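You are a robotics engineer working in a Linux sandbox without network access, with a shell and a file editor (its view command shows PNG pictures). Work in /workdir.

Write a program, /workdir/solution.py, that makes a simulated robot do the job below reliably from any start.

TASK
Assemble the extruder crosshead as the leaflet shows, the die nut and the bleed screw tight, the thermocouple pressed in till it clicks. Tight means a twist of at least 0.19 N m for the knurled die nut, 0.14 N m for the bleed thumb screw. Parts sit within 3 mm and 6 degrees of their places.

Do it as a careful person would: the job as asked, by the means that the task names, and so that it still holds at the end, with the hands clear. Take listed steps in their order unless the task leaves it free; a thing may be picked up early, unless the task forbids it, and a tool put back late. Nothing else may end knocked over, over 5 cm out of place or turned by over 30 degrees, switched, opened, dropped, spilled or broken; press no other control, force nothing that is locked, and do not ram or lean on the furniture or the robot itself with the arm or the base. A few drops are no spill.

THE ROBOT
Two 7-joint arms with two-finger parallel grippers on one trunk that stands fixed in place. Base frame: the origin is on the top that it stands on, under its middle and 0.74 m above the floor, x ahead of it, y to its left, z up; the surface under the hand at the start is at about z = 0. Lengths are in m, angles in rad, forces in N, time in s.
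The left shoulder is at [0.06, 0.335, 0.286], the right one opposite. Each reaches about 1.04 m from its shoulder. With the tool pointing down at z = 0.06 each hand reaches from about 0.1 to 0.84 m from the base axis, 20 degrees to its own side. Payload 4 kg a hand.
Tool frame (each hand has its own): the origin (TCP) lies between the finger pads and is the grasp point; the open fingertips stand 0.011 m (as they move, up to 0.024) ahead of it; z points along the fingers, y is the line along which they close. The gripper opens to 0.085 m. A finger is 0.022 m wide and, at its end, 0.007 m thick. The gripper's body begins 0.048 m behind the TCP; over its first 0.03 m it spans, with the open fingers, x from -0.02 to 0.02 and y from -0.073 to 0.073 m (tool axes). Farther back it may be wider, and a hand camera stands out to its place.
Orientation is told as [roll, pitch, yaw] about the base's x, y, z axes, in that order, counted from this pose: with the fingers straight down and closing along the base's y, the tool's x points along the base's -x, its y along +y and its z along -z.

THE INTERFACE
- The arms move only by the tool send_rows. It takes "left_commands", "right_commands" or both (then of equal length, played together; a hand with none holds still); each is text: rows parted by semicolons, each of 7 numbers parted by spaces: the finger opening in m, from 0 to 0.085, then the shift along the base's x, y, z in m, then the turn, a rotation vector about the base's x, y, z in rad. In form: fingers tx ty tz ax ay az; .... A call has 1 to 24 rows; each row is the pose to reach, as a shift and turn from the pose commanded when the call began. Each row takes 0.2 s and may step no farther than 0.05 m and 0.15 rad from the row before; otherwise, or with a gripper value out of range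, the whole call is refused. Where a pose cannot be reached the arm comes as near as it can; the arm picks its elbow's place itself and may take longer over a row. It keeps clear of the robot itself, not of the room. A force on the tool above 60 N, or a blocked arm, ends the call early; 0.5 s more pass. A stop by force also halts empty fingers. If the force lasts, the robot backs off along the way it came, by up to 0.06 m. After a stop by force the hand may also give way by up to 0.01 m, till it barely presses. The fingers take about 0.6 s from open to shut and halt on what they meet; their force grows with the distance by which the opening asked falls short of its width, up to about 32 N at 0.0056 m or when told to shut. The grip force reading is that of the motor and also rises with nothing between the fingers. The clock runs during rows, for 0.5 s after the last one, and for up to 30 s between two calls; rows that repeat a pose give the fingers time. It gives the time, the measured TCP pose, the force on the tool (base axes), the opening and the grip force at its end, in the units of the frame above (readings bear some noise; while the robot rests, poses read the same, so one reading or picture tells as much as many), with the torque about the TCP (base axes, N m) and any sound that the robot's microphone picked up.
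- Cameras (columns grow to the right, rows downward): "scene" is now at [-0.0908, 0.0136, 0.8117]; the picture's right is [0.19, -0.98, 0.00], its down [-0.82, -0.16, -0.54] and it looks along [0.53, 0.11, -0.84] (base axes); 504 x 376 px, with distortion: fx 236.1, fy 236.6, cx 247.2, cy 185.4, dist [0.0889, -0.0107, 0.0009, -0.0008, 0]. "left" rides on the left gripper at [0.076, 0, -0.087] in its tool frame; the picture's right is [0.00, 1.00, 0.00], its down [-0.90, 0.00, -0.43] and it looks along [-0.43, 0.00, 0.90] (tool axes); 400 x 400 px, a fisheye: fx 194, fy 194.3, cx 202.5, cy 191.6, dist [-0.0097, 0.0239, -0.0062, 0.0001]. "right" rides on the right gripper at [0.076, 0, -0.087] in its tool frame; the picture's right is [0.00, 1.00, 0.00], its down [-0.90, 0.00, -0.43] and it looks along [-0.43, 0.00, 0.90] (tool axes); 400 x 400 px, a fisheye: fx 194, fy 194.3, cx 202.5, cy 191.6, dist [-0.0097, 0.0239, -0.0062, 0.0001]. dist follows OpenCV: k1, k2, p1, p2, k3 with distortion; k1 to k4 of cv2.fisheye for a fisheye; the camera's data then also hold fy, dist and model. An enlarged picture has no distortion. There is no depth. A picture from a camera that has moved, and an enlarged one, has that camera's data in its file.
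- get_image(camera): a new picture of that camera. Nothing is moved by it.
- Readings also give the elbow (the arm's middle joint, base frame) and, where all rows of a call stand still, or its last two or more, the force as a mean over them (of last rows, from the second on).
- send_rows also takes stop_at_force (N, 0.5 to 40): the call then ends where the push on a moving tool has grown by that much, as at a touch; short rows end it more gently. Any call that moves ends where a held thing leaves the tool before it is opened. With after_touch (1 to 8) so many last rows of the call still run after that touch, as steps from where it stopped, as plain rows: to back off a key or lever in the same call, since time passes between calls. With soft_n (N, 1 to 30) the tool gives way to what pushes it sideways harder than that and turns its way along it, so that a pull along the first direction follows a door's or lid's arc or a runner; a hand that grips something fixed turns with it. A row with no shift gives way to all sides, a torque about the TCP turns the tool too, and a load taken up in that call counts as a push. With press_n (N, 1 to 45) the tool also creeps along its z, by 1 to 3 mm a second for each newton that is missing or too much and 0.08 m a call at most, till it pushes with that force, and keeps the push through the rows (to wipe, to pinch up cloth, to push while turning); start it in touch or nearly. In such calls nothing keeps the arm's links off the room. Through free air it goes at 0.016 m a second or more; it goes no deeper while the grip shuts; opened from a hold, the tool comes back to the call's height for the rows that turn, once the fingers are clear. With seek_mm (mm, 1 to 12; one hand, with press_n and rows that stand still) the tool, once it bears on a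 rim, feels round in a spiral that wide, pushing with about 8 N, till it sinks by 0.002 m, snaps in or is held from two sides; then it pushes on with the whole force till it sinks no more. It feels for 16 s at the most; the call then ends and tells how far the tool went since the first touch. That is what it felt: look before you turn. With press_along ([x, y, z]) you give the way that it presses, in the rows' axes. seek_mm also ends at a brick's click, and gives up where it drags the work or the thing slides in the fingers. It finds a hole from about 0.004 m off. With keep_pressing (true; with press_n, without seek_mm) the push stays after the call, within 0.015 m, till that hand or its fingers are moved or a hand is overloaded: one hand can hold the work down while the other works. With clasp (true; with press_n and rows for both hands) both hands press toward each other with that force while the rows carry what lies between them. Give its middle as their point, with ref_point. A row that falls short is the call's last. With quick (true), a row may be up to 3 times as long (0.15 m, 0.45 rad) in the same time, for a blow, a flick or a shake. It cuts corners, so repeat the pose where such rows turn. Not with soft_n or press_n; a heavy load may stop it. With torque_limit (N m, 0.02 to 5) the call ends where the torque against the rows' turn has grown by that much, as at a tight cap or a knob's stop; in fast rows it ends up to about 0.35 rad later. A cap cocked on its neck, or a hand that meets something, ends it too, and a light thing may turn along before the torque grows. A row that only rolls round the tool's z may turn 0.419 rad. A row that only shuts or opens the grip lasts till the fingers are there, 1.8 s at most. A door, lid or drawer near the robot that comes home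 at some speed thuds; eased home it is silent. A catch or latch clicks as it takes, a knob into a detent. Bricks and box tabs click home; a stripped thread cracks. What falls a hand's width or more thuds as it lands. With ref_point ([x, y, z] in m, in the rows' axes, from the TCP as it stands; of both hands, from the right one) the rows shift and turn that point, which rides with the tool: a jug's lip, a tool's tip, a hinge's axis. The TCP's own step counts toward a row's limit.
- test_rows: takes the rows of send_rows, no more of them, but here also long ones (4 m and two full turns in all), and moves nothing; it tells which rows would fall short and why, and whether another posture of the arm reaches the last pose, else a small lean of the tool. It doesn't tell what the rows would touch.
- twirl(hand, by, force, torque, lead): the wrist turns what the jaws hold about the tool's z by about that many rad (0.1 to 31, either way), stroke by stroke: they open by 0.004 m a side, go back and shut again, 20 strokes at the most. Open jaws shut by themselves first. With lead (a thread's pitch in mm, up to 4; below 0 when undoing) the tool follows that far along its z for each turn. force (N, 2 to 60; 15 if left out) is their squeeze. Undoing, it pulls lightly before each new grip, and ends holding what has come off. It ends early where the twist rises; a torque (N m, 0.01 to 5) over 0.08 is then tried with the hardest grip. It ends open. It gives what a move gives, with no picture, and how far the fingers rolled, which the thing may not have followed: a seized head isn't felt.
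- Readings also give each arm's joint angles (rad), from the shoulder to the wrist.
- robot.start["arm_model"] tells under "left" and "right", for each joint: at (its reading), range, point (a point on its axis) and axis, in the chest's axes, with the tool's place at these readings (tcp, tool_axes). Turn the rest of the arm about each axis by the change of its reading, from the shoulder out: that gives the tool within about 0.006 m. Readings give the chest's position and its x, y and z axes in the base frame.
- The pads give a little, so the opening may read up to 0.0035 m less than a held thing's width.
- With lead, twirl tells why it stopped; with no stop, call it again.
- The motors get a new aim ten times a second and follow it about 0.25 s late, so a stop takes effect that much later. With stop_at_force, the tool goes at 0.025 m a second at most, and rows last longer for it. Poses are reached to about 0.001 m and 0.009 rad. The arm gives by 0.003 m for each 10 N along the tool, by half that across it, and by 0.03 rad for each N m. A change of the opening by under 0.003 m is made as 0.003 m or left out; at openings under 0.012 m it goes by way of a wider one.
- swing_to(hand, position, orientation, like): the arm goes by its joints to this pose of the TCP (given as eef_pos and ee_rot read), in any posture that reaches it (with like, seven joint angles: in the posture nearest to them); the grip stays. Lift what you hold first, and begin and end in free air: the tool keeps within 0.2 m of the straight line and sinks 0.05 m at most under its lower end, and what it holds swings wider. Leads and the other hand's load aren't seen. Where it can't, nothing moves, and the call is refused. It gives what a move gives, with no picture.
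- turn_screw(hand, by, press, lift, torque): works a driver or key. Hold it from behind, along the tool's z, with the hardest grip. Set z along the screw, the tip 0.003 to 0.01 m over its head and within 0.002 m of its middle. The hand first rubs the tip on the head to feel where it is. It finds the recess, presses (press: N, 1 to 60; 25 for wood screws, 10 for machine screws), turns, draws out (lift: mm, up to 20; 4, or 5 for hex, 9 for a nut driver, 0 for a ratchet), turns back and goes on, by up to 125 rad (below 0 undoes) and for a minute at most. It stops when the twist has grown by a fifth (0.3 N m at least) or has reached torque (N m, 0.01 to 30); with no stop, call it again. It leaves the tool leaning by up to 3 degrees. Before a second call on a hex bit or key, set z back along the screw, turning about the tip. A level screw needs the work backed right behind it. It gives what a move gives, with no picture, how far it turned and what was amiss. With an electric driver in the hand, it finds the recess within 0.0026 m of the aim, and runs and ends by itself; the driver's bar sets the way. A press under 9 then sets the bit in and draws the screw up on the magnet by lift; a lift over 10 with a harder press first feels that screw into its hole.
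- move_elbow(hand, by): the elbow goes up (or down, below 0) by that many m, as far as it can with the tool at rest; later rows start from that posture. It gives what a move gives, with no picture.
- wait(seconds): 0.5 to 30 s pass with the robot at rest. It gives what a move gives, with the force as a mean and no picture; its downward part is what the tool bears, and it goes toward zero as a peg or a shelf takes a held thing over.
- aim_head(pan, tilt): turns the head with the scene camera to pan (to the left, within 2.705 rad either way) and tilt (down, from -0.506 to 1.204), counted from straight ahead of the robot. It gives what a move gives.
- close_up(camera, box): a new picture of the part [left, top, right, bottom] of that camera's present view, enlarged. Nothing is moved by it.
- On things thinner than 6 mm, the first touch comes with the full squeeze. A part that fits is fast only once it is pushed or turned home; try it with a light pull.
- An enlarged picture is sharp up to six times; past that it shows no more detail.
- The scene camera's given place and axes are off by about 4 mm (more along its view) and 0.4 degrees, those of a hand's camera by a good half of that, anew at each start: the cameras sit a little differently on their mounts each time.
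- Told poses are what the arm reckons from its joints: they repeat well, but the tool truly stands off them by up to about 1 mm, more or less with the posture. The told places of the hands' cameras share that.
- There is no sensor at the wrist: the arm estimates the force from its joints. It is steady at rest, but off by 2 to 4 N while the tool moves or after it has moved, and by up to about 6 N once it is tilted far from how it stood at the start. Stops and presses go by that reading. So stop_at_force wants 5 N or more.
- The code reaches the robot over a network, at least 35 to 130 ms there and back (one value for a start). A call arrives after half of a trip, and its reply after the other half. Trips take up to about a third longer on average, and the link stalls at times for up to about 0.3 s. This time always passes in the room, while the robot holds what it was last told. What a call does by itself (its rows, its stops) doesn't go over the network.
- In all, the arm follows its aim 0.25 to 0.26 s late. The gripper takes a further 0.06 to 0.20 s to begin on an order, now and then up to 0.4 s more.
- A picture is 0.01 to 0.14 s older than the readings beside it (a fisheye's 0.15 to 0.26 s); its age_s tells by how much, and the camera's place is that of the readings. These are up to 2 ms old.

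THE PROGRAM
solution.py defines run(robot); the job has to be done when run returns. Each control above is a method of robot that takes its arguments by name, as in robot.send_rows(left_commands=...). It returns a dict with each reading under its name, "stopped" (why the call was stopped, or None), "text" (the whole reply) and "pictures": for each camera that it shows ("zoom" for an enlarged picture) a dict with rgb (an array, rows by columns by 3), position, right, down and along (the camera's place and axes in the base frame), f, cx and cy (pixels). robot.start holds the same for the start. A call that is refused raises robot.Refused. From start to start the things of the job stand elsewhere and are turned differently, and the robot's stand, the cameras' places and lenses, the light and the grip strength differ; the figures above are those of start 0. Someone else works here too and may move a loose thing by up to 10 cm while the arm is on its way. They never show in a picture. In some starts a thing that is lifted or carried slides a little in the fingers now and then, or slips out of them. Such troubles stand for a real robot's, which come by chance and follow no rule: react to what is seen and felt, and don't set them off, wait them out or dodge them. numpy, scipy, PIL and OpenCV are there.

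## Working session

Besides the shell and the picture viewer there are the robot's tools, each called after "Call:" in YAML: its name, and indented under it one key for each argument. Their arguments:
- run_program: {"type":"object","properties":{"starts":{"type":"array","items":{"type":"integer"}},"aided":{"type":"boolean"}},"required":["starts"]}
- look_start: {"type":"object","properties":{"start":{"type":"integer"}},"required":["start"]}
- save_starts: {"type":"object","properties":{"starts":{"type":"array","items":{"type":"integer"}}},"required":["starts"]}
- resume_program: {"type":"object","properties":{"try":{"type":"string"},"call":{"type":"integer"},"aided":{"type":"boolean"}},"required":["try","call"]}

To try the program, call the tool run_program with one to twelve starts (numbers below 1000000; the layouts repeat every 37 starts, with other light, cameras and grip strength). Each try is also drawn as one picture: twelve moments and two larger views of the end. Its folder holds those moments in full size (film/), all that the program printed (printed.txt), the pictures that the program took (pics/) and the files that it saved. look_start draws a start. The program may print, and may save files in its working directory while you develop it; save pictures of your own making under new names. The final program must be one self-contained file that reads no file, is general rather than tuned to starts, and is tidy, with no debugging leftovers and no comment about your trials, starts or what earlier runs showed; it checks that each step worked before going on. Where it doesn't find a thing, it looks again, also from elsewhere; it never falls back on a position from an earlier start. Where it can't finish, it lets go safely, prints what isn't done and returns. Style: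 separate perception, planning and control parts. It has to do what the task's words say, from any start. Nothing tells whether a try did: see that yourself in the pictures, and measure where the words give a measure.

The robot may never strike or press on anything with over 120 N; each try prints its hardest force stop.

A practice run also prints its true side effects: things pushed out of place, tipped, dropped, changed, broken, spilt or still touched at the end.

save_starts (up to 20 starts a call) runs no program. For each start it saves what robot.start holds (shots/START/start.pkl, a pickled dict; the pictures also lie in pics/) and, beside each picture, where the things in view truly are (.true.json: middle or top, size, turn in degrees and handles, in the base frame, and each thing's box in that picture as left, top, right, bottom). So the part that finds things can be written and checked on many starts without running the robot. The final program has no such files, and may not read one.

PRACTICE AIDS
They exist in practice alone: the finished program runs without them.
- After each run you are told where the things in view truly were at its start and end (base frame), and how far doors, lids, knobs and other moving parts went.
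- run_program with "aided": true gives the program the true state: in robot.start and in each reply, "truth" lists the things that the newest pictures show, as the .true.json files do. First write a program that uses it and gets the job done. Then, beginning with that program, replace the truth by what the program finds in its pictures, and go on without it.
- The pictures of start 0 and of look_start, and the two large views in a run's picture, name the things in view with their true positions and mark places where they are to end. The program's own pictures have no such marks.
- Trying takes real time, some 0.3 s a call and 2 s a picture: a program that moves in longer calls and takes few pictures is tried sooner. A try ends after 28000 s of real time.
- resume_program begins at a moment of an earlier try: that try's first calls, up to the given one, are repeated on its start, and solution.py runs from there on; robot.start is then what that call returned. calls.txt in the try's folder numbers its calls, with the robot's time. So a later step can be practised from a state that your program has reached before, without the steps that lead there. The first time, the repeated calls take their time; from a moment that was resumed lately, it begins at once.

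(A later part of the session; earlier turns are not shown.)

```bash
cd /workdir; cat src/p3_match.py src/p4_scene.py
```

```text
# ======================================================================================
# Perception: finding shapes by their colours
# ======================================================================================

# Each material's tint against the mat's, as means and then spreads: first where the surface
# mirrors the bench, then where it mirrors the room above.
TINTS = {
    "steel": ((-0.33, 0.02, 0.02, 0.18, 0.06, 0.05), (0.58, 0.17, 0.15, 0.2, 0.03, 0.03)),
    "gunmetal": ((-0.57, 0.03, 0.05, 0.17, 0.04, 0.04), (0.48, 0.17, 0.16, 0.18, 0.03, 0.03)),
    "black": ((-1.29, -0.01, 0.05, 0.35, 0.06, 0.07), (-0.44, 0.11, 0.18, 0.24, 0.03, 0.05)),
    "hole": ((-1.21, 0.13, 0.11, 0.59, 0.06, 0.06), (-0.35, 0.18, 0.17, 0.69, 0.06, 0.1)),
    "ceramic": ((0.33, 0.17, 0.07, 0.2, 0.03, 0.03), (0.64, 0.19, 0.09, 0.15, 0.03, 0.03)),
    "brass": ((-0.58, 0.2, -0.34, 0.25, 0.08, 0.19), (0.29, 0.33, -0.41, 0.26, 0.07, 0.13)),
    "red": ((-0.41, 1.1, 0.02, 0.2, 0.25, 0.04), (0.04, 0.9, 0.08, 0.15, 0.23, 0.04)),
    "yellow": ((0.13, 0.34, -0.3, 0.15, 0.03, 0.07), (0.3, 0.33, -0.58, 0.15, 0.05, 0.19)),
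    "copper": ((0.3, 0.46, -0.17, 0.35, 0.17, 0.11), (0.3, 0.46, -0.17, 0.35, 0.17, 0.11)),
    "blue": ((-0.8, -0.23, 0.35, 0.15, 0.09, 0.08), (-0.0, -0.21, 0.43, 0.33, 0.06, 0.03)),
    "cream": ((-0.02, 0.18, 0.03, 0.43, 0.04, 0.03), (0.72, 0.2, 0.07, 0.15, 0.03, 0.03)),
    "paper": ((0.47, 0.2, 0.1, 0.3, 0.03, 0.03), (0.46, 0.2, 0.1, 0.24, 0.03, 0.03)),
    "wall": ((0.12, 0.12, 0.15, 0.25, 0.03, 0.03), (0.12, 0.12, 0.15, 0.25, 0.03, 0.03))}
MAT_SPREADS = ((0.13, 0.022, 0.022), (0.3, 0.035, 0.035))


def likelihood(tints, mean, spread):
    return (1 + (((tints - mean) / spread) ** 2).sum(-1) / 6) ** -4.5 / (14 * np.prod(spread))


def widened(mask, cells=1):
    return cv2.dilate(np.uint8(mask), np.ones((2 * cells + 1, 2 * cells + 1))) > 0


class Patch:
    """A grid of sight lines toward points, with the odds that each shows a material and not what is
    known to be there: the mat or one of the screens."""

    def __init__(self, view, points, screens):
        pixels, ranges = view.project(points), np.linalg.norm(points - view.eye, axis=2)
        self.view, self.rays, self.known = view, unit(points - view.eye), {}
        self.tints = tint(sample(view.smooth, pixels)) - view.mat
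        self.plain = (0.8 * likelihood(self.tints, 0, MAT_SPREADS[0])
                      + 0.2 * likelihood(self.tints, (-0.25, 0, 0), MAT_SPREADS[1]) + 0.1)
        self.open, self.backed = view.shows(pixels), np.zeros(ranges.shape, bool)
        for body in (*view.robot, *screens):
            depths, looks = looks_of(body, view.eye, self.rays)
            if body.shape.printed or body in view.robot:
                self.open &= ~widened(looks >= 0, 2)
                continue
            self.open &= depths > ranges - 15 * MM
            for material in np.unique(looks[looks >= 0] // 2):
                near = widened(looks // 2 == material)
                self.plain[near] += self.likelihood(2 * material, near) + self.likelihood(2 * material + 1, near)
                self.backed |= near

    def likelihood(self, look, where=Ellipsis):
        numbers = TINTS[MATERIALS[look // 2]][look % 2]
        return likelihood(self.tints[where], numbers[:3], numbers[3:])

    def odds(self, look):
        """Log odds for one look; a screen may hide what is sought, so it speaks less against it."""
        if look not in self.known:
            ratio = np.clip(self.likelihood(look) / self.plain, np.where(self.backed, 0.3, 0.08), 12)
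            self.known[look] = np.float32(np.log(ratio) * self.open)
        return self.known[look]


def looks_of(body, eye, rays):
    """The range at which each of a grid of sight lines meets the body, and what it shows there: twice
    the material's number, plus one where the surface mirrors what is above; below zero for a miss."""
    flat, toward = rays.reshape(-1, 3), body.middle - eye
    ranges, looks = np.full(len(flat), np.inf), np.full(len(flat), -1)
    near = np.flatnonzero(toward @ toward - (flat @ toward) ** 2 < body.shape.radius ** 2)
    if len(near):
        ranges[near], normals, materials = body.hit(eye, flat[near])
        looks[near] = 2 * materials + (flat[near, 2] > 2 * dot(flat[near], normals) * normals[:, 2])
    return ranges.reshape(rays.shape[:2]), looks.reshape(rays.shape[:2])


def square(view, centre, grain, half):
    """A square grid of points round a centre, facing the view's eye."""
    axes, steps = axes_along(centre - view.eye), np.arange(-half, half + 1) * grain
    return centre + steps[None, :, None] * axes[:, 0] + steps[:, None, None] * axes[:, 1]


@dataclass
class Match:
    body: Body
    score: float        # the odds summed over its silhouette, in mm²
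    quality: float      # their mean over the part of the silhouette that is in sight
    in_sight: float     # that part's share


def slide_to_fit(view, guesses, screens, grain, slack):
    """Slides each of several bodies, all near one sight line, level to where its colours fit best.
    Returns the matches, the best first."""
    centre, play = np.mean([body.middle for body in guesses], axis=0), int(slack / grain)
    distance, sight = np.linalg.norm(centre - view.eye), unit(centre - view.eye)
    towards = [body.middle - view.eye for body in guesses]
    halves = [int((1.05 * body.shape.radius + np.linalg.norm(np.cross(toward, sight))) * distance / (toward @ sight)
                  / grain) + 1 for body, toward in zip(guesses, towards)]
    mid = max(halves) + play
    points = square(view, centre, grain, mid)
    patch, matches = Patch(view, points, screens), []
    for body, toward, half in zip(guesses, towards, halves):
        window, wide = slice(mid - half, mid + half + 1), slice(mid - half - play, mid + half + play + 1)
        ranges, looks = looks_of(body, view.eye, patch.rays[window, window])
        if body.floor:
            looks[view.eye[2] + ranges * patch.rays[window, window, 2] < body.floor] = -1
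        scores = sum(cv2.matchTemplate(patch.odds(look)[wide, wide], np.float32(looks == look), cv2.TM_CCORR)
                     for look in np.unique(looks[looks >= 0]))
        row, column = np.unravel_index(scores.argmax(), scores.shape)
        ray = toward + (points[mid - play + row, mid - play + column] - centre) * (toward @ sight) / distance
        seen = patch.open[wide, wide][row:row + len(looks), column:column + len(looks)][looks >= 0]
        matches.append(Match(body.moved(shifted(body.pose, ray * toward[2] / ray[2] - toward)),
                             scores.max() * (grain / MM) ** 2, scores.max() / max(seen.sum(), 1), seen.mean()))
    return sorted(matches, key=lambda match: -match.score)


def spun(body, angles):
    """Copies of a body turned about the upright through its middle."""
    return [body.moved(turned(body.pose, turn(EZ, angle), body.middle)) for angle in angles]


def ground(xs, ys, z):
    """A level grid of points."""
    return np.stack([*np.meshgrid(xs, ys), np.full((len(ys), len(xs)), z)], -1)


def settle(view, body, screens, degrees, grain, slack):
    """The best match of a body that is turned by up to so many degrees from where it is thought to be."""
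    angles = np.radians(np.linspace(-degrees, degrees, 9 if degrees else 1))
    return slide_to_fit(view, spun(body, angles), screens, grain, slack)[0]


def find_crosshead(view):
    """The crosshead, roughly, from a wide view: steel on a blue plate with the rack beside it."""
    points = ground(np.arange(0, 0.9, 0.005), np.arange(-0.6, 0.6, 0.005), 0.02)
    patch = Patch(view, points, [])
    blue, steel = (cv2.blur(np.maximum(patch.odds(2 * MATERIALS.index(name) + 1), 0), (31, 31))
                   for name in ("blue", "steel"))
    promise, best = np.minimum(blue, steel), (0, None)
    for _ in range(3):
        seed = points[np.unravel_index(promise.argmax(), promise.shape)] * (1, 1, 0)
        promise[np.linalg.norm(points - seed, axis=2) < 0.18] = 0
        guesses = spun(Body(CROSSHEAD, frame(seed)), np.radians(range(0, 360, 12)))
        for match in slide_to_fit(view, guesses, [], 6 * MM, 0.1)[:4]:
            rack = settle(view, Body(RACK, match.body.pose @ RACK_PLACE), [], 0, 6 * MM, 0.04)
            if match.quality > 0.4 and match.score + max(rack.score, 0) > best[0]:
                best = match.score + max(rack.score, 0), match.body
    return best[1] and settle(view, best[1], [], 10, 3 * MM, 0.03).body


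def find_leaflet(view, near, screens):
    """The match of the leaflet, which stands within a hand's breadth or two of a given pose."""
    rough = settle(view, Body(LEAFLET, near), screens, 28, 10 * MM, 0.2).body
    return settle(view, settle(view, rough, screens, 7, 6 * MM, 0.03).body, screens, 2, 4 * MM, 0.012)


def hypotheses(eye, ray, underside, floor):
    """Every kind of part in every rest at one level, with its middle on a sight line."""
    for kind in KINDS:
        for rest in kind.rests():
            part = Part(kind.shape, shifted(rest, underside * EZ), kind, floor)
            if underside == floor or (part.axis[2] > 0.99 and kind.foot < 6.5 * MM):
                part = part.moved(shifted(part.pose, eye + ray * (part.middle[2] - eye[2]) / ray[2] - part.middle))
                yield from spun(part, np.radians(range(0, 360 if abs(part.axis[2]) < 0.99 else 1 if kind.round else 180,
                                                       30)))


def refined(view, part, screens, degrees=16, slack=5 * MM):
    """The best match of a part near where it is thought to be, as finely as the view allows."""
    grain = max(view.pixel_size(part.middle), part.shape.radius / 30)
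    return settle(view, part, screens, 0 if part.kind.round and abs(part.axis[2]) > 0.99 else degrees, grain, slack)


def identify(view, levels, screens, plausible):
    """The matches that best explain one place in a view, out of lists of guesses by level; the best first."""
    best = {}
    for guesses in filter(None, levels):
        for match in slide_to_fit(view, guesses, screens, 2 * MM, 0.03):
            key = match.body.kind, round(match.body.axis[2], 2), round(match.body.pose[2, 3], 3)
            if key not in best and match.score > 30 and plausible(match.body):
                best[key] = match
    matches = sorted(best.values(), key=lambda match: -match.score)
    return sorted((refined(view, match.body, screens) for match in matches[:6] if match.score > matches[0].score / 2),
                  key=lambda match: -match.score)


# ======================================================================================
# Perception: the scene as it is known
# ======================================================================================

def calibrate(crosshead, views):
    """The crosshead's pose and the mounts of the hands' cameras, from lists of views of it by hand."""
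    settled = [settle(view, crosshead, [], 4, 2.5 * MM, 0.03).body.pose for taken in views.values() for view in taken]
    pose = frame(np.median(settled, axis=0)[:3, 3], Rotation.from_matrix(np.array(settled)[:, :3, :3]).mean().as_matrix())

    def unpack(x):
        mounts = {hand: nudged(np.eye(4), twist) for hand, twist in zip(views, x[3:].reshape(-1, 6))}
        return crosshead.moved(nudged(pose, np.r_[x[:2], 0, 0, 0, x[2]])), mounts

    def arrange(x):
        body, mounts = unpack(x)
        return [(view, view.told @ mounts[hand], body) for hand in views for view in views[hand]]

    spread = [5 * MM, 5 * MM, 0.03] + ([2 * MM] * 3 + [0.004] * 3) * len(views)
    x, support = fit_edges(arrange, spread, reaches=(5, 4, 3, 2, 1, 0.5))
    return (*unpack(x), support)


def head_mount(view, bodies):
    """The mount of the head's camera, from one view of the crosshead and the rack."""
    shift = settle(view, bodies[0], [], 0, 2 * MM, 0.03).body.middle - bodies[0].middle
    x, _ = fit_edges(lambda x: [(view, nudged(view.told, x), body) for body in bodies], [4 * MM] * 3 + [0.007] * 3,
                     reaches=(4, 3, 2, 1), start=np.r_[-shift @ view.told[:3, :3], 0, 0, 0])
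    return nudged(np.eye(4), x)


class Scene:
    """The bench with all that has been found on it, and the cells of it that were seen."""

    def __init__(self, crosshead):
        self.crosshead, self.leaflet, self.loose, self.fitted = crosshead, None, [], {}
        self.cells = ground(np.arange(-0.61, 0.62, 0.02), np.arange(-0.32, 0.47, 0.02), 0).reshape(-1, 3)
        self.seen, self.levels = np.zeros(len(self.cells), bool), LOW_LEVELS

    @property
    def rack(self):
        return Body(RACK, self.crosshead.pose @ RACK_PLACE)

    @property
    def wall(self):
        return Body(WALL, self.crosshead.pose)

    def fixed(self):
        return [self.crosshead, self.rack, *self.fitted.values()]

    def things(self, without=None):
        return [body for body in (*self.fixed(), *self.loose) if body is not without]

    def bulky(self):
        return [self.wall, self.leaflet or Body(LEAFLET_ZONE, self.crosshead.pose)]

    def screens(self, without=None):
        return [*self.things(without), *self.bulky()]

    def places(self):
        return placed(self.crosshead.pose, self.cells)

    def remoteness(self):
        """How far each cell is from the crosshead, counted in half widths of the bench's working area."""
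        return np.hypot(self.cells[:, 0] / 0.5, self.cells[:, 1] / 0.28)

    def inset(self, points):
        """How far inside the bench's edge each point lies."""
        return (MAT.half - np.abs(local(self.crosshead.pose @ MAT.pose, points)))[..., :2].min(-1)

    def sunk(self, part, bodies=None):
        """How deep a part reaches into some bodies, by default the fixed ones."""
        return -Obstacles(bodies or self.fixed()).distance(part.skin(4 * MM), 0.01).min()

    def clashes(self, part):
        """Whether a part takes up the place of a known one."""
        return any(np.linalg.norm(known.middle - part.middle) < 0.01 or self.sunk(part, [known]) > 3 * MM
                   for known in self.loose if level_distance(known.middle, part.middle) < 0.09)

    def supports(self, part, slack):
        """Whether there is something to bear a part, or a hole to stand in, within some distance."""
        if part.lowest < part.floor - MM:
            holes = placed(self.rack.pose, np.array(RACK_HOLES) * MM)
            return min(level_distance(hole, part.middle) for hole in holes) < slack + 6 * MM
        under = np.array([(*part.middle[:2], part.floor - MM)])
        return not part.floor or Obstacles([self.crosshead, self.rack]).distance(under, slack)[0] < slack

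    def plausible(self, part):
        """Whether a part could rest where it is."""
        return self.supports(part, 3 * MM) and (part.lowest < part.floor - MM or self.sunk(part) < 7 * MM)

    def found(self, kind):
        """The loose parts that are the likeliest to be of a kind."""
        parts = sorted((part for part in self.loose if part.kind is kind), key=lambda part: -part.quality)
        return parts[:kind.count - [seat.kind for seat in self.fitted].count(kind)]

    def surplus(self, kind):
        """How many more parts of a kind seem to be there than the job has."""
        return [thing.kind for thing in (*self.loose, *self.fitted)].count(kind) - kind.count

    def missing(self):
        return [kind for kind in KINDS if self.surplus(kind) < 0]

    def forget_doubtful(self):
        """Forgets the parts among which one must be mistaken."""
        self.loose = [part for part in self.loose if self.surplus(part.kind) <= 0]

    def exchange(self, old, new):
        self.loose = [new if part is old else part for part in self.loose]
        return new

    def update(self, view):
        """Checks the known parts against an enlarged picture, and adds those that it newly shows."""
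        renamed = []
        for part in [part for part in self.loose if view.shows(view.project(part.middle))]:
            match = refined(view, part, self.screens(part), 0, 8 * MM)
            if match.in_sight > 0.7 and match.quality < min(0.25, part.quality / 3):
                self.loose.remove(part)
            elif match.in_sight > 0.8 and view.pixel_size(part.middle) < 0.7 * part.grain:
                self.loose.remove(part)
                renamed.append(match.body)
        self.add_parts(view)
        self.loose += [part for part in renamed if not self.clashes(part)]
        self.seen |= self.clear_in(view)

    def add_parts(self, view):
        """Looks for a part in each blob that nothing known explains."""
        sight = view.pose[:3, 2]
        rays = view.rays(max(1.0, 1.5 * MM / view.pixel_size(view.eye - sight * view.eye[2] / min(sight[2], -0.3))))
        points = view.eye - rays * view.eye[2] / np.minimum(rays[..., 2:], -0.05)
        patch = Patch(view, view.eye + 0.02 * rays, self.screens())
        strange = (patch.plain < 2) & patch.open & (self.inset(points) > 0.02)
        for _ in range(30):
            depth = cv2.distanceTransform(np.pad(np.uint8(strange), 1), cv2.DIST_L2, 3)[1:-1, 1:-1]
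            seed = np.unravel_index(depth.argmax(), depth.shape)
            if depth[seed] < 2.5:
                return
            part = self.part_on(view, rays[seed])
            explained = part and widened(looks_of(part, view.eye, rays)[1] >= 0, 2)
            if part:
                self.loose.append(part)
            if not (part and (explained & strange).any()):
                blobs = cv2.connectedComponents(np.uint8(strange))[1]
                explained = (blobs == blobs[seed]) & (np.linalg.norm(points - points[seed], axis=2) < 0.05)
            strange &= ~explained

    def part_on(self, view, ray):
        """The part that lies on a sight line, if there is one; a kind that is missing is the likelier."""
        levels = [[part for part in hypotheses(view.eye, ray, *np.array(level) * MM) if self.supports(part, 0.02)]
                  for level in self.levels]
        matches = identify(view, levels, self.screens(), self.plausible)
        matches.sort(key=lambda match: -match.score * (1 if self.surplus(match.body.kind) < 0 else 0.75))
        for match in matches[:2]:
            if match.quality > 0.35 and match.score > 100 and match.in_sight > 0.6 and not self.clashes(match.body):
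                return replace(match.body, grain=view.pixel_size(match.body.middle), quality=match.quality)
        return None

    def clear_in(self, view):
        """For each cell, whether a part on it would stand clear in a view."""
        spots = self.places()[:, None] + np.array([0.002, 0.03, 0.065])[:, None] * EZ
        clear = view.shows(view.project(spots), 12).all(1)
        for body, level in product((*view.robot, *self.bulky(), self.crosshead), range(3)):
            spot = spots[clear, level]
            clear[clear] = ~body.hides(view.eye + 1.15 * (spot - view.eye) if body.shape.printed else spot, view.eye)
        return clear

    def measure(self, view, part):
        """A loose part fitted to its edges in a close view, and the share of them that was found."""
        others, sway = self.things(part), 0.003 if abs(part.axis[2]) > 0.999 else 0.03
        fits = [fit_body(view, guess, others, (3 * MM, 3 * MM, 0.5 * MM, sway, sway, 0.1))
                for guess in (part, refined(view, part, others, 12, 8 * MM).body)]
        resting = max(fits, key=lambda fit: fit[1])
        if self.sunk(part, others) < -2 * MM:
            return resting
        leaning = fit_body(view, resting[0], others, (3 * MM,) * 3 + (0.25,) * 3, (3, 3, 2, 2, 1.5, 1, 1, 0.5, 0.3))
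        return leaning if leaning[1] > resting[1] + 0.12 else resting

    def sighted(self, view, part):
        """A loose part as it is found again, and measured, in a hand's view of its surroundings."""
        self.update(view)
        found = min((found for found in self.loose if found.kind is part.kind), default=None,
                    key=lambda found: level_distance(found.middle, part.middle))
        if not found or level_distance(found.middle, part.middle) > 0.04:
            raise Trouble(f"the {part.kind.name} is no longer where it was")
        measured, support = self.measure(view, found)
        return self.exchange(found, measured if support > 0.3 else found)

    def seated(self, view, seat, least=0.35):
        """The part at a seat and its height over home, if a close view shows at least this share of its edges."""
        others = [part for place, part in self.fitted.items() if place is not seat]
        crosshead = measure_crosshead(view, self.crosshead, [seat.part(self.crosshead), *others])
        home = seat.part(crosshead)
        part, support = measure_seated(view, home, [crosshead, *others], (seat.clear + 3) * MM)
        return (part, (part.pose - home.pose)[2, 3]) if support > least else (None, np.inf)


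def measure_held(view, part, tool, width, screens):
    """A held part fitted to its edges. It may have swivelled between the pads, and slid with its weight
    or along its axis, as far as this view can tell. Edges next to the pads are too dark to use."""
    screens = [*screens, Body(hand_shape(round(width / MM) - 4), tool)]
    about = frame(tool[:3, 3] + (tip_reach(width) - 10 * MM) * tool[:3, 2], tool[:3, :3])
    spread = (0.7 * MM, 0.7 * MM, 0.7 * MM, 0.008, 0.02, 0.008)
    kept = fit_body(view, part, screens, spread, about=about)
    ways = np.array([part.axis, unit(EZ - tool[2, 1] * tool[:3, 1])])
    telling = np.abs(ways @ unit(part.middle - view.eye)) < 0.95
    if not telling[0]:
        return kept
    slides = (np.arange(-14, 14, 0.7)[:, None, None] * MM * ways[telling]).reshape(-1, 1, 3)
    swivelled = about @ frame(axes=turn(EY, np.radians(range(-20, 21, 2)))) @ inverse(about) @ part.pose
    poses = shifted(swivelled, slides).reshape(-1, 4, 4)
    slid = part.moved(poses[Outline(view, part, screens, 0).agreement(poses, 0.6 * MM).argmax()])
    moved = fit_body(view, slid, screens, spread, about=about)
    return moved if moved[1] > kept[1] + 0.15 else kept


def measure_crosshead(view, crosshead, screens):
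    """The crosshead as it appears from one posture of the arm, whose readings are a little off."""
    return fit_body(view, crosshead, screens, (MM, MM, 0.7 * MM, 0.002, 0.002, 0.003), (2, 1, 0.5))[0]


def measure_seated(view, part, screens, highest):
    """A part fitted to its edges anywhere between its seat and some height over it."""
    poses = shifted(part.pose, np.arange(0, highest, 0.7 * MM)[:, None] * EZ)
    risen = part.moved(poses[Outline(view, part, screens, 0).agreement(poses, 0.6 * MM).argmax()])
    spread = (0.4 * MM, 0.4 * MM, 2 * MM, 0.015, 0.015, 0.01)
    home, high = (fit_body(view, guess, screens, spread, (1.5, 1, 0.5, 0.3), guess.pose) for guess in (part, risen))
    return high if high[1] > home[1] + 0.05 else home
```

```bash
cd /workdir; cat src/p5_plan.py src/p6_planner.py
```

```text
# ======================================================================================
# Planning: free space and routes
# ======================================================================================

LOOKOUT = 25 * MM       # clearances are told apart up to this
TRAVEL_ROOM = 14 * MM   # wanted all along a swing
TALLEST = 70 * MM       # swings stay above any loose part, be it known or not
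JOINT_LEVERS = np.array([0.7, 0.7, 0.6, 0.6, 0.35, 0.35, 0.12])


def effort(start, end):
    """The cost of moving between postures."""
    change = np.abs(end - start)
    return 0.25 * change.max(-1) + 0.1 * change.sum(-1)


class Space:
    """Where one arm may go while the other stands still."""

    def __init__(self, arm, things, bulky, other_arm, shunned=(), berth=8 * MM):
        self.arm, self.shunned = arm, shunned
        margins = [0] * len(things) + [berth] * len(bulky) + [15 * MM] * len(other_arm) + [4 * MM]
        self.others = Obstacles([*things, *bulky, *other_arm, TRUNK], margins)
        self.with_column = Obstacles([*things, *bulky, *other_arm, TRUNK, arm.column], margins + [8 * MM])

    def room(self, points, radii=0.0, own_column=True):
        """How far each point, or a ball round it, stays from everything."""
        gaps = (self.with_column if own_column else self.others).distance(points, LOOKOUT + np.max(radii))
        return np.minimum(np.minimum(gaps, points[..., 2]) - radii, LOOKOUT)

    def arm_room(self, joints):
        """How far the links stay from everything in each posture, the arm's own hand included."""
        places, rotation, _ = self.arm.forward(joints)
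        balls, radii = self.arm.balls(places), self.arm.RADII
        hand = placed(frame(places[:, 7], rotation), np.array([(0, 0, -0.01), (0.04, 0, -0.1), (0.04, 0, -0.16)]))
        to_itself = np.linalg.norm(hand[:, :, None] - balls[:, None, :6], axis=3).min((1, 2)) - 0.125
        return np.minimum.reduce([self.room(balls[:, :6], radii[:6], own_column=False).min(1),
                                  self.room(balls[:, 6:], radii[6:]).min(1), to_itself])

    def whole_room(self, joints, points):
        """The same with the hand and what it holds, given as points in the tool frame."""
        places, rotation, _ = self.arm.forward(joints)
        points = placed(frame(places[:, 7], rotation), points)
        return np.minimum(self.arm_room(joints), np.minimum(self.room(points), points[..., 2] - TALLEST).min(1))

    def passes(self, start, end, points):
        """Whether the straight way between two postures is clear; its ends may be in tighter places."""
        shares = np.linspace(0, 1, int(np.abs(end - start) @ JOINT_LEVERS / 0.03) + 3)
        rooms = self.whole_room(start + shares[:, None] * (end - start), points)
        travelled = shares * (np.abs(end - start) @ JOINT_LEVERS)
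        eased = np.minimum(rooms[0] + 0.05 * travelled, rooms[-1] + 0.05 * travelled[::-1]) - 2 * MM
        return bool((rooms >= np.minimum(eased, TRAVEL_ROOM)).all())

    def route(self, start, end, points):
        """Postures to swing through, one after the other, or None if no clear way is found."""
        if self.passes(start, end, points):
            return [end]
        random = np.random.default_rng(0)
        ends = np.array([start, end])
        raised = [self.arm.follow(ends, shifted(np.array([*map(self.arm.tool_pose, ends)]), lift * EZ))[0]
                  for lift in (0.07, 0.15, 0.25)]
        middles = (start + end) / 2 + random.normal(0, 0.4, (60, 7)) - random.uniform(0, 0.9, (60, 1)) * np.eye(7)[1]
        middles[:, 3] -= random.uniform(0, 0.8, 60)
        stops = np.vstack([*raised, np.mean(raised, axis=1), middles])
        stops = stops[self.arm.comfortable(stops) & (self.whole_room(stops, points) > TRAVEL_ROOM + 2 * MM)]
        leaving, arriving = [], []
        for stop in stops[np.argsort(effort(start, stops) + effort(stops, end))]:
            leaves, arrives = self.passes(start, stop, points), self.passes(stop, end, points)
            if leaves and arrives:
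                return [stop, end]
            for first, second in ([(stop, other) for other in arriving[:3] if leaves]
                                  + [(other, stop) for other in leaving[:3] if arrives]):
                if self.passes(first, second, points):
                    return [first, second, end]
            leaving, arriving = leaving + [stop] * leaves, arriving + [stop] * arrives
        return None

    def rolls(self, joints, tools, stroke, room):
        """Whether the arm stays clear as the tool rolls either way from each posture."""
        ends = [self.arm.follow(joints, tools @ frame(axes=turn(EZ, angle)), 7) for angle in (-stroke, stroke)]
        return np.all([reached & (self.arm_room(rolled) > room) for rolled, reached in ends], axis=0)

    def mishaps(self, tools):
        """For each tool pose, how often something has gone wrong near it."""
        return sum((np.linalg.norm(tools[:, :3, 3] - pose[:3, 3], axis=1) < 0.03)
                   & (np.abs(tools[:, :3, :3] - pose[:3, :3]).max((1, 2)) < 0.35) for pose in self.shunned)

    def reaching(self, poses):
        """The postures that reach a stack of poses with the links clear: pose numbers, joints, costs."""
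        numbers, joints, swivels = self.arm.postures(poses)
        if not len(numbers):
            return numbers, joints, swivels
        rooms = self.arm_room(joints)
        slack = np.minimum(joints - self.arm.low, self.arm.high - joints).min(1)
        costs = (0.5 * swivels ** 2 + 30 * (LOOKOUT - rooms).clip(0) + 2 * (0.4 - slack).clip(0)
                 + 2 * (0.5 - np.abs(joints[:, 5])).clip(0) + (0.8 - joints[:, 3]).clip(0) + (np.abs(joints[:, 2]) > 2))
        keep = rooms > 6 * MM
        return numbers[keep], joints[keep], costs[keep]


# ======================================================================================
# Planning: grips, and the legs by which a part gets to its seat
# ======================================================================================

STEEPEST = np.radians(68)   # the most that the tool leans from the upright near the bench
STROKE = np.pi / 2          # how far the wrist rolls either way while it screws a part in
TAKING_GAP, LEAVING_GAP = 6 * MM, 4 * MM    # between each open pad and the part


@dataclass(eq=False)
class Grip:
    pose: np.ndarray    # of the tool, in the part's frame
    width: float
    cost: float = 0.0
    rough: bool = False     # the part may turn as the pads shut

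    def tool_at(self, part, near):
        """The tool's pose with this grip on a part, spun about the part's axis to be near another pose."""
        spin = part.pose[:3, :3].T @ near[:3, :3] @ self.pose[:3, :3].T
        angle = np.arctan2(spin[1, 0] - spin[0, 1], spin[0, 0] + spin[1, 1])
        angle = angle if part.kind.round else np.pi * np.round(angle / np.pi)
        return part.pose @ frame(axes=turn(EZ, angle)) @ self.pose

    def opening(self, gap):
        return min(round((self.width + 2 * gap) / MM), round(WIDEST / MM))

    def corners(self, gap):
        """The corners of the shut fingertips and of the open hand, in the part's frame."""
        return placed(self.pose, hand_corners(self.opening(0), self.opening(gap)))


@lru_cache(maxsize=None)
def grips(kind):
    """The ways in which the pads can hold a part across its axis, grouped by the fingers' pitch.
    At some pitches the hand's camera sees the part only end on, which counts against them."""
    found = defaultdict(list)
    heights, skin = np.arange(0, kind.height, 0.5 * MM) + 0.25 * MM, kind.shape.skin(4 * MM)
    for spin, stretches in ((0, kind.widths), (np.pi / 2, kind.depths))[:2 - kind.round]:
        widths = sum(width * MM * ((heights > low * MM) & (heights < high * MM)) for width, low, high in stretches)
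        for pitch in range(-165, 181, 15):
            axes = turn(EZ, spin) @ turn(EY, np.radians(pitch)) @ FINGERS_DOWN
            _, across, along = (skin @ axes).T
            depths, step = ((8,), MM) if pitch % 180 == 0 else ((-6, -4, -2, 1, 4, 8), 3 * MM)
            # The fingertips reach `depth` mm past the point of the part's axis at `level`.
            for depth, level in product(depths, np.arange(-6 * MM, kind.height + 8 * MM, step)):
                ahead, aside = (heights - level) * axes[2, 2] - depth * MM, np.abs((heights - level) * axes[2, 0])
                inset = np.minimum.reduce([-ahead, ahead + PAD_LENGTH, PAD_WIDTH / 2 - aside])
                width = widths[inset > -1.5 * MM].max(initial=0)
                contact = 0.5 * MM * np.sum((inset > 0) & (widths == width))
                inside = level * axes[2, 2] + depth * MM - along
                among_links = (inside > PAD_LENGTH) & (np.abs(across) > min(width / 2 + MM, 10 * MM))
                if width and contact >= 5 * MM and not among_links.any() and inside.max() < 55 * MM:
                    cost = (100 * max(0, 16 * MM - contact) + 0.5 * (width < widths.max() - 3 * MM)
                            + 0.02 * (8 - depth) + 8 * max(0, inside.max() - 22 * MM) + 0.6 * (pitch in (30, 45)))
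                    pose = frame(level * EZ + (depth * MM - tip_reach(width)) * axes[:, 2], axes)
                    found[pitch, spin].append(Grip(pose, width, cost))
    return tuple(map(tuple, found.values()))


def pinches(part):
    """Rough grips for moving a part as it lies: the pads shut level, end to end or askew."""
    groups, skin = [], part.skin(3 * MM)
    heading, top = np.arctan2(part.axis[1], part.axis[0]), skin[:, 2].max()
    for skew, side, lean in product((90, 0, 25, -25, 45, -45), (0, 180), np.radians((0, 20, -20, 35, -35, 50, -50))):
        level = turn(EZ, heading + np.radians(skew + side))
        axes, group = level @ turn(EY, lean) @ FINGERS_DOWN, []
        height = max(part.lowest + 2.5 * MM, top - 25 * MM) + PAD_WIDTH / 2 * abs(np.sin(lean))
        for aside in np.array([0, 4, -4, 8, -8, 14, -14]) * MM:
            tips = np.r_[part.middle[:2], height] + aside * level[:, 0]
            x, y, z = ((skin - tips) @ axes).T
            touched, swept = ((np.abs(x) < PAD_WIDTH / 2 + margin) & (z < margin) for margin in (-2 * MM, 3 * MM))
            width = np.ptp(y[swept]) if touched.any() else np.inf
            if width < WIDEST - 8 * MM and np.ptp(y[touched]) > (width - 2 * MM if skew == 90 else width / 2):
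                reach = tip_reach(width if skew == 90 else 0)
                tool = frame(tips + axes @ (0, y[swept].max() - width / 2, -reach), axes)
                group.append(Grip(inverse(part.pose) @ tool, width, 1 + 0.01 * (abs(skew) % 90) + 40 * abs(aside), True))
        groups += [tuple(group)] * bool(group)
    return tuple(groups)


def upright(part):
    """A round part stood straight on the middle of its underside."""
    return part.moved(frame(part.pose[:3, 3]))


def turning_grip(kind):
    """The grip from above on a part's head."""
    width, low, _ = np.array(kind.widths[-1]) * MM
    return Grip(frame((max(low + MM, kind.height - 18 * MM) + tip_reach(width)) * EZ, FINGERS_DOWN), width)


def pushing_grip(kind):
    """Shut fingers, just over a part's top."""
    return Grip(frame((kind.height + 4 * MM + tip_reach(0)) * EZ, FINGERS_DOWN), 0)


@dataclass(eq=False)
class Stop:
    """How one hand gets at a part: down from a hover to the tool's pose, and back the same way."""
    tool: np.ndarray
    hover: np.ndarray
    joints: np.ndarray  # at the hover
    cost: float

    @property
    def way(self):
        return unit((self.hover - self.tool)[:3, 3])


@dataclass(eq=False)
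class Station:
    """A pose of a part at which a hand may take or leave it; a round part may be spun about its axis."""
    part: Part
    spaces: dict
    gap: float              # between each open pad and the part
    rise: float = 0.1       # from the part's pose to the hover
    enclosed: bool = False  # the part can only come and go along its axis
    stroke: float = 0.0     # how far the tool has to be free to roll either way
    leeway: float = 0.0     # given up of the clearance that the fingers should have

    def __post_init__(self):
        spins = np.radians(range(0, 360, 15 if self.part.kind.round else 180))
        self.frames, self.itself, self.known = self.part.pose @ frame(axes=turn(EZ, spins)), Obstacles([self.part]), {}

    def leaning(self, grip):
        """For each spin, the cost of how the tool would lean with this grip."""
        roll, down = grip.pose[:3, 1:3].T @ self.frames[:, 2, :3].T
        lean = np.arccos(np.clip(-down, -1, 1))
        return np.where((lean < STEEPEST) & (np.abs(roll) < 0.55), 0.9 * lean ** 1.5 + 2 * np.abs(roll), np.inf)

    def costs(self, group):
        """For each of some like grips and each spin, the cost of leaning and of tight corners."""
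        if group not in self.known:
            costs = np.tile(self.leaning(group[0]), (len(group), 1))
            usable = np.isfinite(costs[0])
            corners = placed(self.frames[usable], np.array([grip.corners(self.gap) for grip in group])[:, None])
            rooms = np.minimum(self.spaces["left"].others.distance(corners, 4 * MM), corners[..., 2]).min(2)
            costs[:, usable] += np.where(rooms + self.leeway > 1.4 * MM, 150 * (4 * MM - rooms), np.inf)
            self.known[group] = costs
        return self.known[group]

    def stops(self, hand, grip):
        """The ways in which a hand can use a grip here."""
        if (hand, grip) not in self.known:
            tools = self.frames @ grip.pose
            ways = [np.tile(self.part.axis if self.enclosed else EZ, (len(tools), 1))]
            if not self.enclosed and (tools[:, 2, 2] > -0.99).any():
                ways.append(unit(0.15 * EZ - tools[:, :3, 2]))
            found = (self.stops_along(self.spaces[hand], grip, tools, way) for way in ways)
            self.known[hand, grip] = next((stops for stops in found if stops), [])
        return self.known[hand, grip]

    def handiest(self, hand, grip, joints, weight=1.0):
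        """The stops, first those that are cheap and near a posture."""
        return sorted(self.stops(hand, grip), key=lambda stop: stop.cost + weight * effort(joints, stop.joints))

    def usable(self, joints, more_grips=()):
        """Whether some hand can get at the part here."""
        return bool(best_leg(self, self, joints, more_grips=more_grips))

    def crowding(self, space, grip, tool, way):
        """The cost of how near the hand and its load come to things between a tool pose and its hover."""
        points, load = hand_points(grip.opening(self.gap)), local(grip.pose, self.part.shape.skin(6 * MM))
        path = shifted(tool, np.array([0, 0.12, 0.3, 0.5, 0.75, 1])[:, None] * self.rise * way)
        swept = placed(path[:2], points)
        if min(space.room(swept).min(), self.itself.distance(swept, 2 * MM).min()) + self.leeway < MM:
            return np.inf
        rolled = tool @ frame(axes=turn(EZ, self.stroke * np.array([-1, -0.5, 0.5, 1])))
        hand_rooms = space.room(placed(np.vstack([rolled, path[2:]]) if self.stroke else path[2:], points)).min(1)
        load_rooms = space.room(placed(path[-1 if self.enclosed else 1:], load)).min(1)
        if hand_rooms.min() + self.leeway < 2 * MM or min(hand_rooms[-1], load_rooms[-1]) + self.leeway < 8 * MM:
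            return np.inf
        resting = placed(tool, load)
        if load_rooms.min() < min(space.room(resting[resting[:, 2] > 4 * MM]).min(), 2 * MM) - MM:
            return np.inf
        return 80 * max(0, 10 * MM - min(space.room(swept[0, swept[0, :, 2] > 12 * MM]).min(), hand_rooms.min()))

    def stops_along(self, space, grip, tools, ways):
        costs = self.costs((grip,))[0] + 2.5 * space.mishaps(tools)
        tools, ways, costs = (values[np.isfinite(costs)] for values in (tools, ways, costs))
        spins, joints, strains = space.reaching(tools)
        for spin in np.unique(spins):
            costs[spin] += self.crowding(space, grip, tools[spin], ways[spin])
        costs = costs[spins] + strains + self.stroke * (np.abs(joints[:, 6]) - 0.6).clip(0)
        order = np.argsort(costs)[:min(80, np.isfinite(costs).sum())]
        if not len(order):
            return []
        spins, joints, costs, hovers = spins[order], joints[order], costs[order], shifted(tools, self.rise * ways)
        above, reached = space.arm.follow(joints, hovers[spins], 4)
        reached &= (space.arm_room(above) > 10 * MM) & (np.abs(above - joints).max(1) < 0.9)
        if self.stroke:
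            reached &= space.rolls(joints, tools[spins], self.stroke, 20 * MM)
        return [Stop(tools[spin], hovers[spin], posture, cost)
                for spin, posture, cost in zip(spins[reached], above[reached], costs[reached])]


@dataclass(eq=False)
class Leg:
    """One hand takes a part at one station and leaves it at the next."""
    hand: str
    grip: Grip
    pick: Stop
    target: Station
    cost: float


def best_leg(source, target, joints, patience=6, more_grips=()):
    """The cheapest leg between two stations for arms that stand in the given postures, or None."""
    def bound(group):
        return source.leaning(group[0]).min() + target.leaning(group[0]).min() + min(grip.cost for grip in group)

    best = None
    for group in sorted(grips(source.part.kind) + more_grips, key=bound):
        if bound(group) + 1.2 >= (best.cost if best else np.inf):
            break
        bounds = source.costs(group).min(1) + target.costs(group).min(1) + [grip.cost for grip in group]
        for number, hand in product(np.argsort(bounds)[:min(patience, np.isfinite(bounds).sum())], joints):
            grip = group[number]
            picks = not (best and best.grip in group and best.grip is not grip) and source.stops(hand, grip)
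            places = picks and target.stops(hand, grip)
            if places:
                here, there = (np.array([stop.joints for stop in stops]) for stops in (picks, places))
                onward = (effort(here[:, None], there) + [stop.cost for stop in places]).min(1)
                costs = grip.cost + effort(joints[hand], here) + [stop.cost for stop in picks] + onward
                if not best or costs.min() < best.cost:
                    best = Leg(hand, grip, picks[costs.argmin()], target, costs.min())
    return best


def first_leg(source, seat, rests, joints):
    """The first of the fewest legs from a part's place to its seat, by way of rests on the bench."""
    @lru_cache(maxsize=None)
    def plan(start, legs):
        if legs == 1:
            leg = best_leg(start, seat, joints)
            return leg and (leg.cost, leg)
        plans = []
        for rest in rests():
            onward = rest is not start and plan(rest, legs - 1)
            leg = onward and best_leg(start, rest, joints, patience=2)
            if leg:
                plans.append((leg.cost + onward[0], leg))
            if len(plans) == 3:
                break
        return min(plans, key=lambda found: found[0], default=None)

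    if plan(source, 1) or (source.usable(joints) and seat.usable(joints)):
        return next((found[1] for found in (plan(source, legs) for legs in (1, 2, 3)) if found), None)
    return None


@dataclass(eq=False)
class Outlook:
    """A place for a hand's camera."""
    camera: np.ndarray
    joints: np.ndarray
    cost: float


class Planner:
    """Plans for either hand in the scene as it is known, with the other hand parked."""

    def __init__(self, arms, scene):
        self.arms, self.scene = arms, scene
        self.shunned = []   # the tool poses at which something went wrong
        self.stands = [TRUNK, *(arm.column for arm in arms.values())]

    def space(self, hand, other_joints, without=None):
        other_arm = self.arms[other(hand)].bodies(other_joints, WIDEST)
        return Space(self.arms[hand], self.scene.things(without), self.scene.bulky(), other_arm, self.shunned)

    def parked(self, hand, joints):
        """A high posture, out of the other arm's way and out of the head's view."""
        outward = np.sign(self.arms[hand].shoulder[1] * self.arms[hand].axes[0, 2])
        choice = np.array([(outward * bearing, lean, 0, 1 - lean, 0, 1.5, np.clip(joints[hand][6], -2.8, 2.8))
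                           for bearing in (0.7, 0.35, 0, -0.3) for lean in (-0.3, 0.1)])
        rooms = Space(self.arms[hand], [], self.scene.bulky(), [], berth=0.04).whole_room(choice, hand_points(85))
        return choice[rooms.round(3).argmax()]

    def spaces(self, joints, without=None):
        return {hand: self.space(hand, self.parked(other(hand), joints), without) for hand in HANDS}

    def at_part(self, part, joints):
        """The station at which a loose part is taken."""
        in_hole = part.axis[2] > 0.9 and self.scene.sunk(part) > 2 * MM
        return Station(part, self.spaces(joints, part), TAKING_GAP, enclosed=in_hole)

    def at_seat(self, seat, spaces):
        part = seat.part(self.scene.crosshead)
        return Station(part, spaces, LEAVING_GAP, max(seat.clear * MM + 0.03, 0.1 - part.pose[2, 3]), enclosed=True)

    def at_rests(self, kind, spaces, without=None):
        """Stations at which a part may be set down on the bench."""
        poses = [frame(spot, turn(EZ, yaw)) @ rest for spot in self.free_spots(without) for rest in kind.steady_rests()
                 for yaw in np.radians(range(0, 360, 360 if kind.round and abs(rest[2, 2]) > 0.99 else 45))]
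        return [Station(Part(kind.shape, pose, kind), spaces, TAKING_GAP) for pose in poses]

    def free_spots(self, without):
        """A few places on the bench, seen to be empty, that suit both hands."""
        spots = self.scene.places()[self.scene.seen]
        room = Obstacles([*self.scene.screens(without), *self.stands]).distance(spots + 0.02 * EZ, 0.12)
        stretch = np.array([np.linalg.norm((spots - arm.shoulder)[:, :2], axis=1) for arm in self.arms.values()])
        merit = 2 * room - (np.abs(stretch - 0.47) - 0.08).clip(0).sum(0)
        merit[(room < 0.05) | (self.scene.inset(spots) < 0.08)] = -np.inf
        chosen = []
        while len(chosen) < 3 and np.isfinite(merit.max()):
            chosen.append(spots[merit.argmax()])
            merit[np.linalg.norm(spots - chosen[-1], axis=1) < 0.12] = -np.inf
        return chosen

    def leg(self, part, seat, joints):
        """The next leg that brings a part toward its seat, or None."""
        source = self.at_part(part, joints)
        rests = lru_cache(lambda: self.at_rests(part.kind, source.spaces, part))
        return first_leg(source, self.at_seat(seat, source.spaces), rests, joints)

    def shifting(self, part, joints):
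        """A leg that takes a part to a free place as it lies, if need be with a rough grip; or None."""
        source, rough = self.at_part(part, joints), pinches(part)
        if not source.usable(joints, rough):
            return None
        rest = shifted(part.pose, -np.r_[part.middle[:2], part.lowest])
        places = (replace(part, pose=frame(spot, turn(EZ, yaw)) @ rest, floor=0.0)
                  for spot in self.free_spots(None) for yaw in np.radians(range(0, 360, 45)))
        legs = (best_leg(source, Station(place, source.spaces, TAKING_GAP), joints, 3, rough) for place in places)
        return min(islice(filter(None, legs), 6), key=lambda leg: leg.cost, default=None)

    def clearing(self, part, seat, joints):
        """For a part that has no way to its seat: it or a part in its way, and a leg to a free place; or None."""
        station = self.at_seat(seat, self.spaces(joints, part))
        crowded = (part if station.usable(joints) else station.part).middle
        for near in sorted(self.scene.loose, key=lambda near: level_distance(near.middle, crowded)):
            if level_distance(near.middle, crowded) < 0.13 and (leg := self.shifting(near, joints)):
                return near, leg
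        return None

    def from_above(self, part, grip, stroke, joints):
        """The best hand and stop for a grip on a part at its seat, with room to roll the tool by a stroke."""
        station = Station(part, self.spaces(joints, part), TAKING_GAP, 0.09, True, stroke)
        ways = [(hand, stop) for hand in HANDS for stop in station.stops(hand, grip)]
        if not ways:
            raise Trouble(f"neither hand can get over the {part.kind.name}")
        return min(ways, key=lambda way: way[1].cost + effort(joints[way[0]], way[1].joints))

    def outlooks(self, hand, target, distance, joints):
        """Places from which a hand's camera has a clear sight of a point, the handiest first."""
        arm, space = self.arms[hand], self.spaces(joints)[hand]
        cameras = []
        for bearing, dip in product(np.radians(range(0, 360, 20)), np.radians((85, 65, 50, 35))):
            along = np.array([np.cos(dip) * np.cos(bearing), np.cos(dip) * np.sin(bearing), -np.sin(dip)])
            right = np.array([-np.sin(bearing), np.cos(bearing), 0])
            cameras.append(frame(target - distance * along, np.c_[right, np.cross(along, right), along]))
        tools = np.array(cameras) @ inverse(HAND_CAMERA)
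        numbers, postures, costs = space.reaching(tools)
        costs = costs + effort(joints[hand], postures) + 2 * (0.9 + np.array(cameras)[numbers, 2, 2]).clip(0)
        points = placed(tools, hand_points(85))
        free = (space.room(points).min(1) > 20 * MM) & (points[..., 2].min(1) > 0.11)
        screens = [*self.scene.bulky(), *self.stands]
        around = target + 0.025 * np.array([EX, -EX, EY, -EY, EZ])
        for k in np.argsort(costs):
            if free[numbers[k]]:
                free[numbers[k]], camera = False, cameras[numbers[k]]
                if not any(body.hides(around, camera[:3, 3]).any() for body in screens):
                    yield Outlook(camera, arm.follow(postures[k], tools[numbers[k]])[0][0], costs[k])
```

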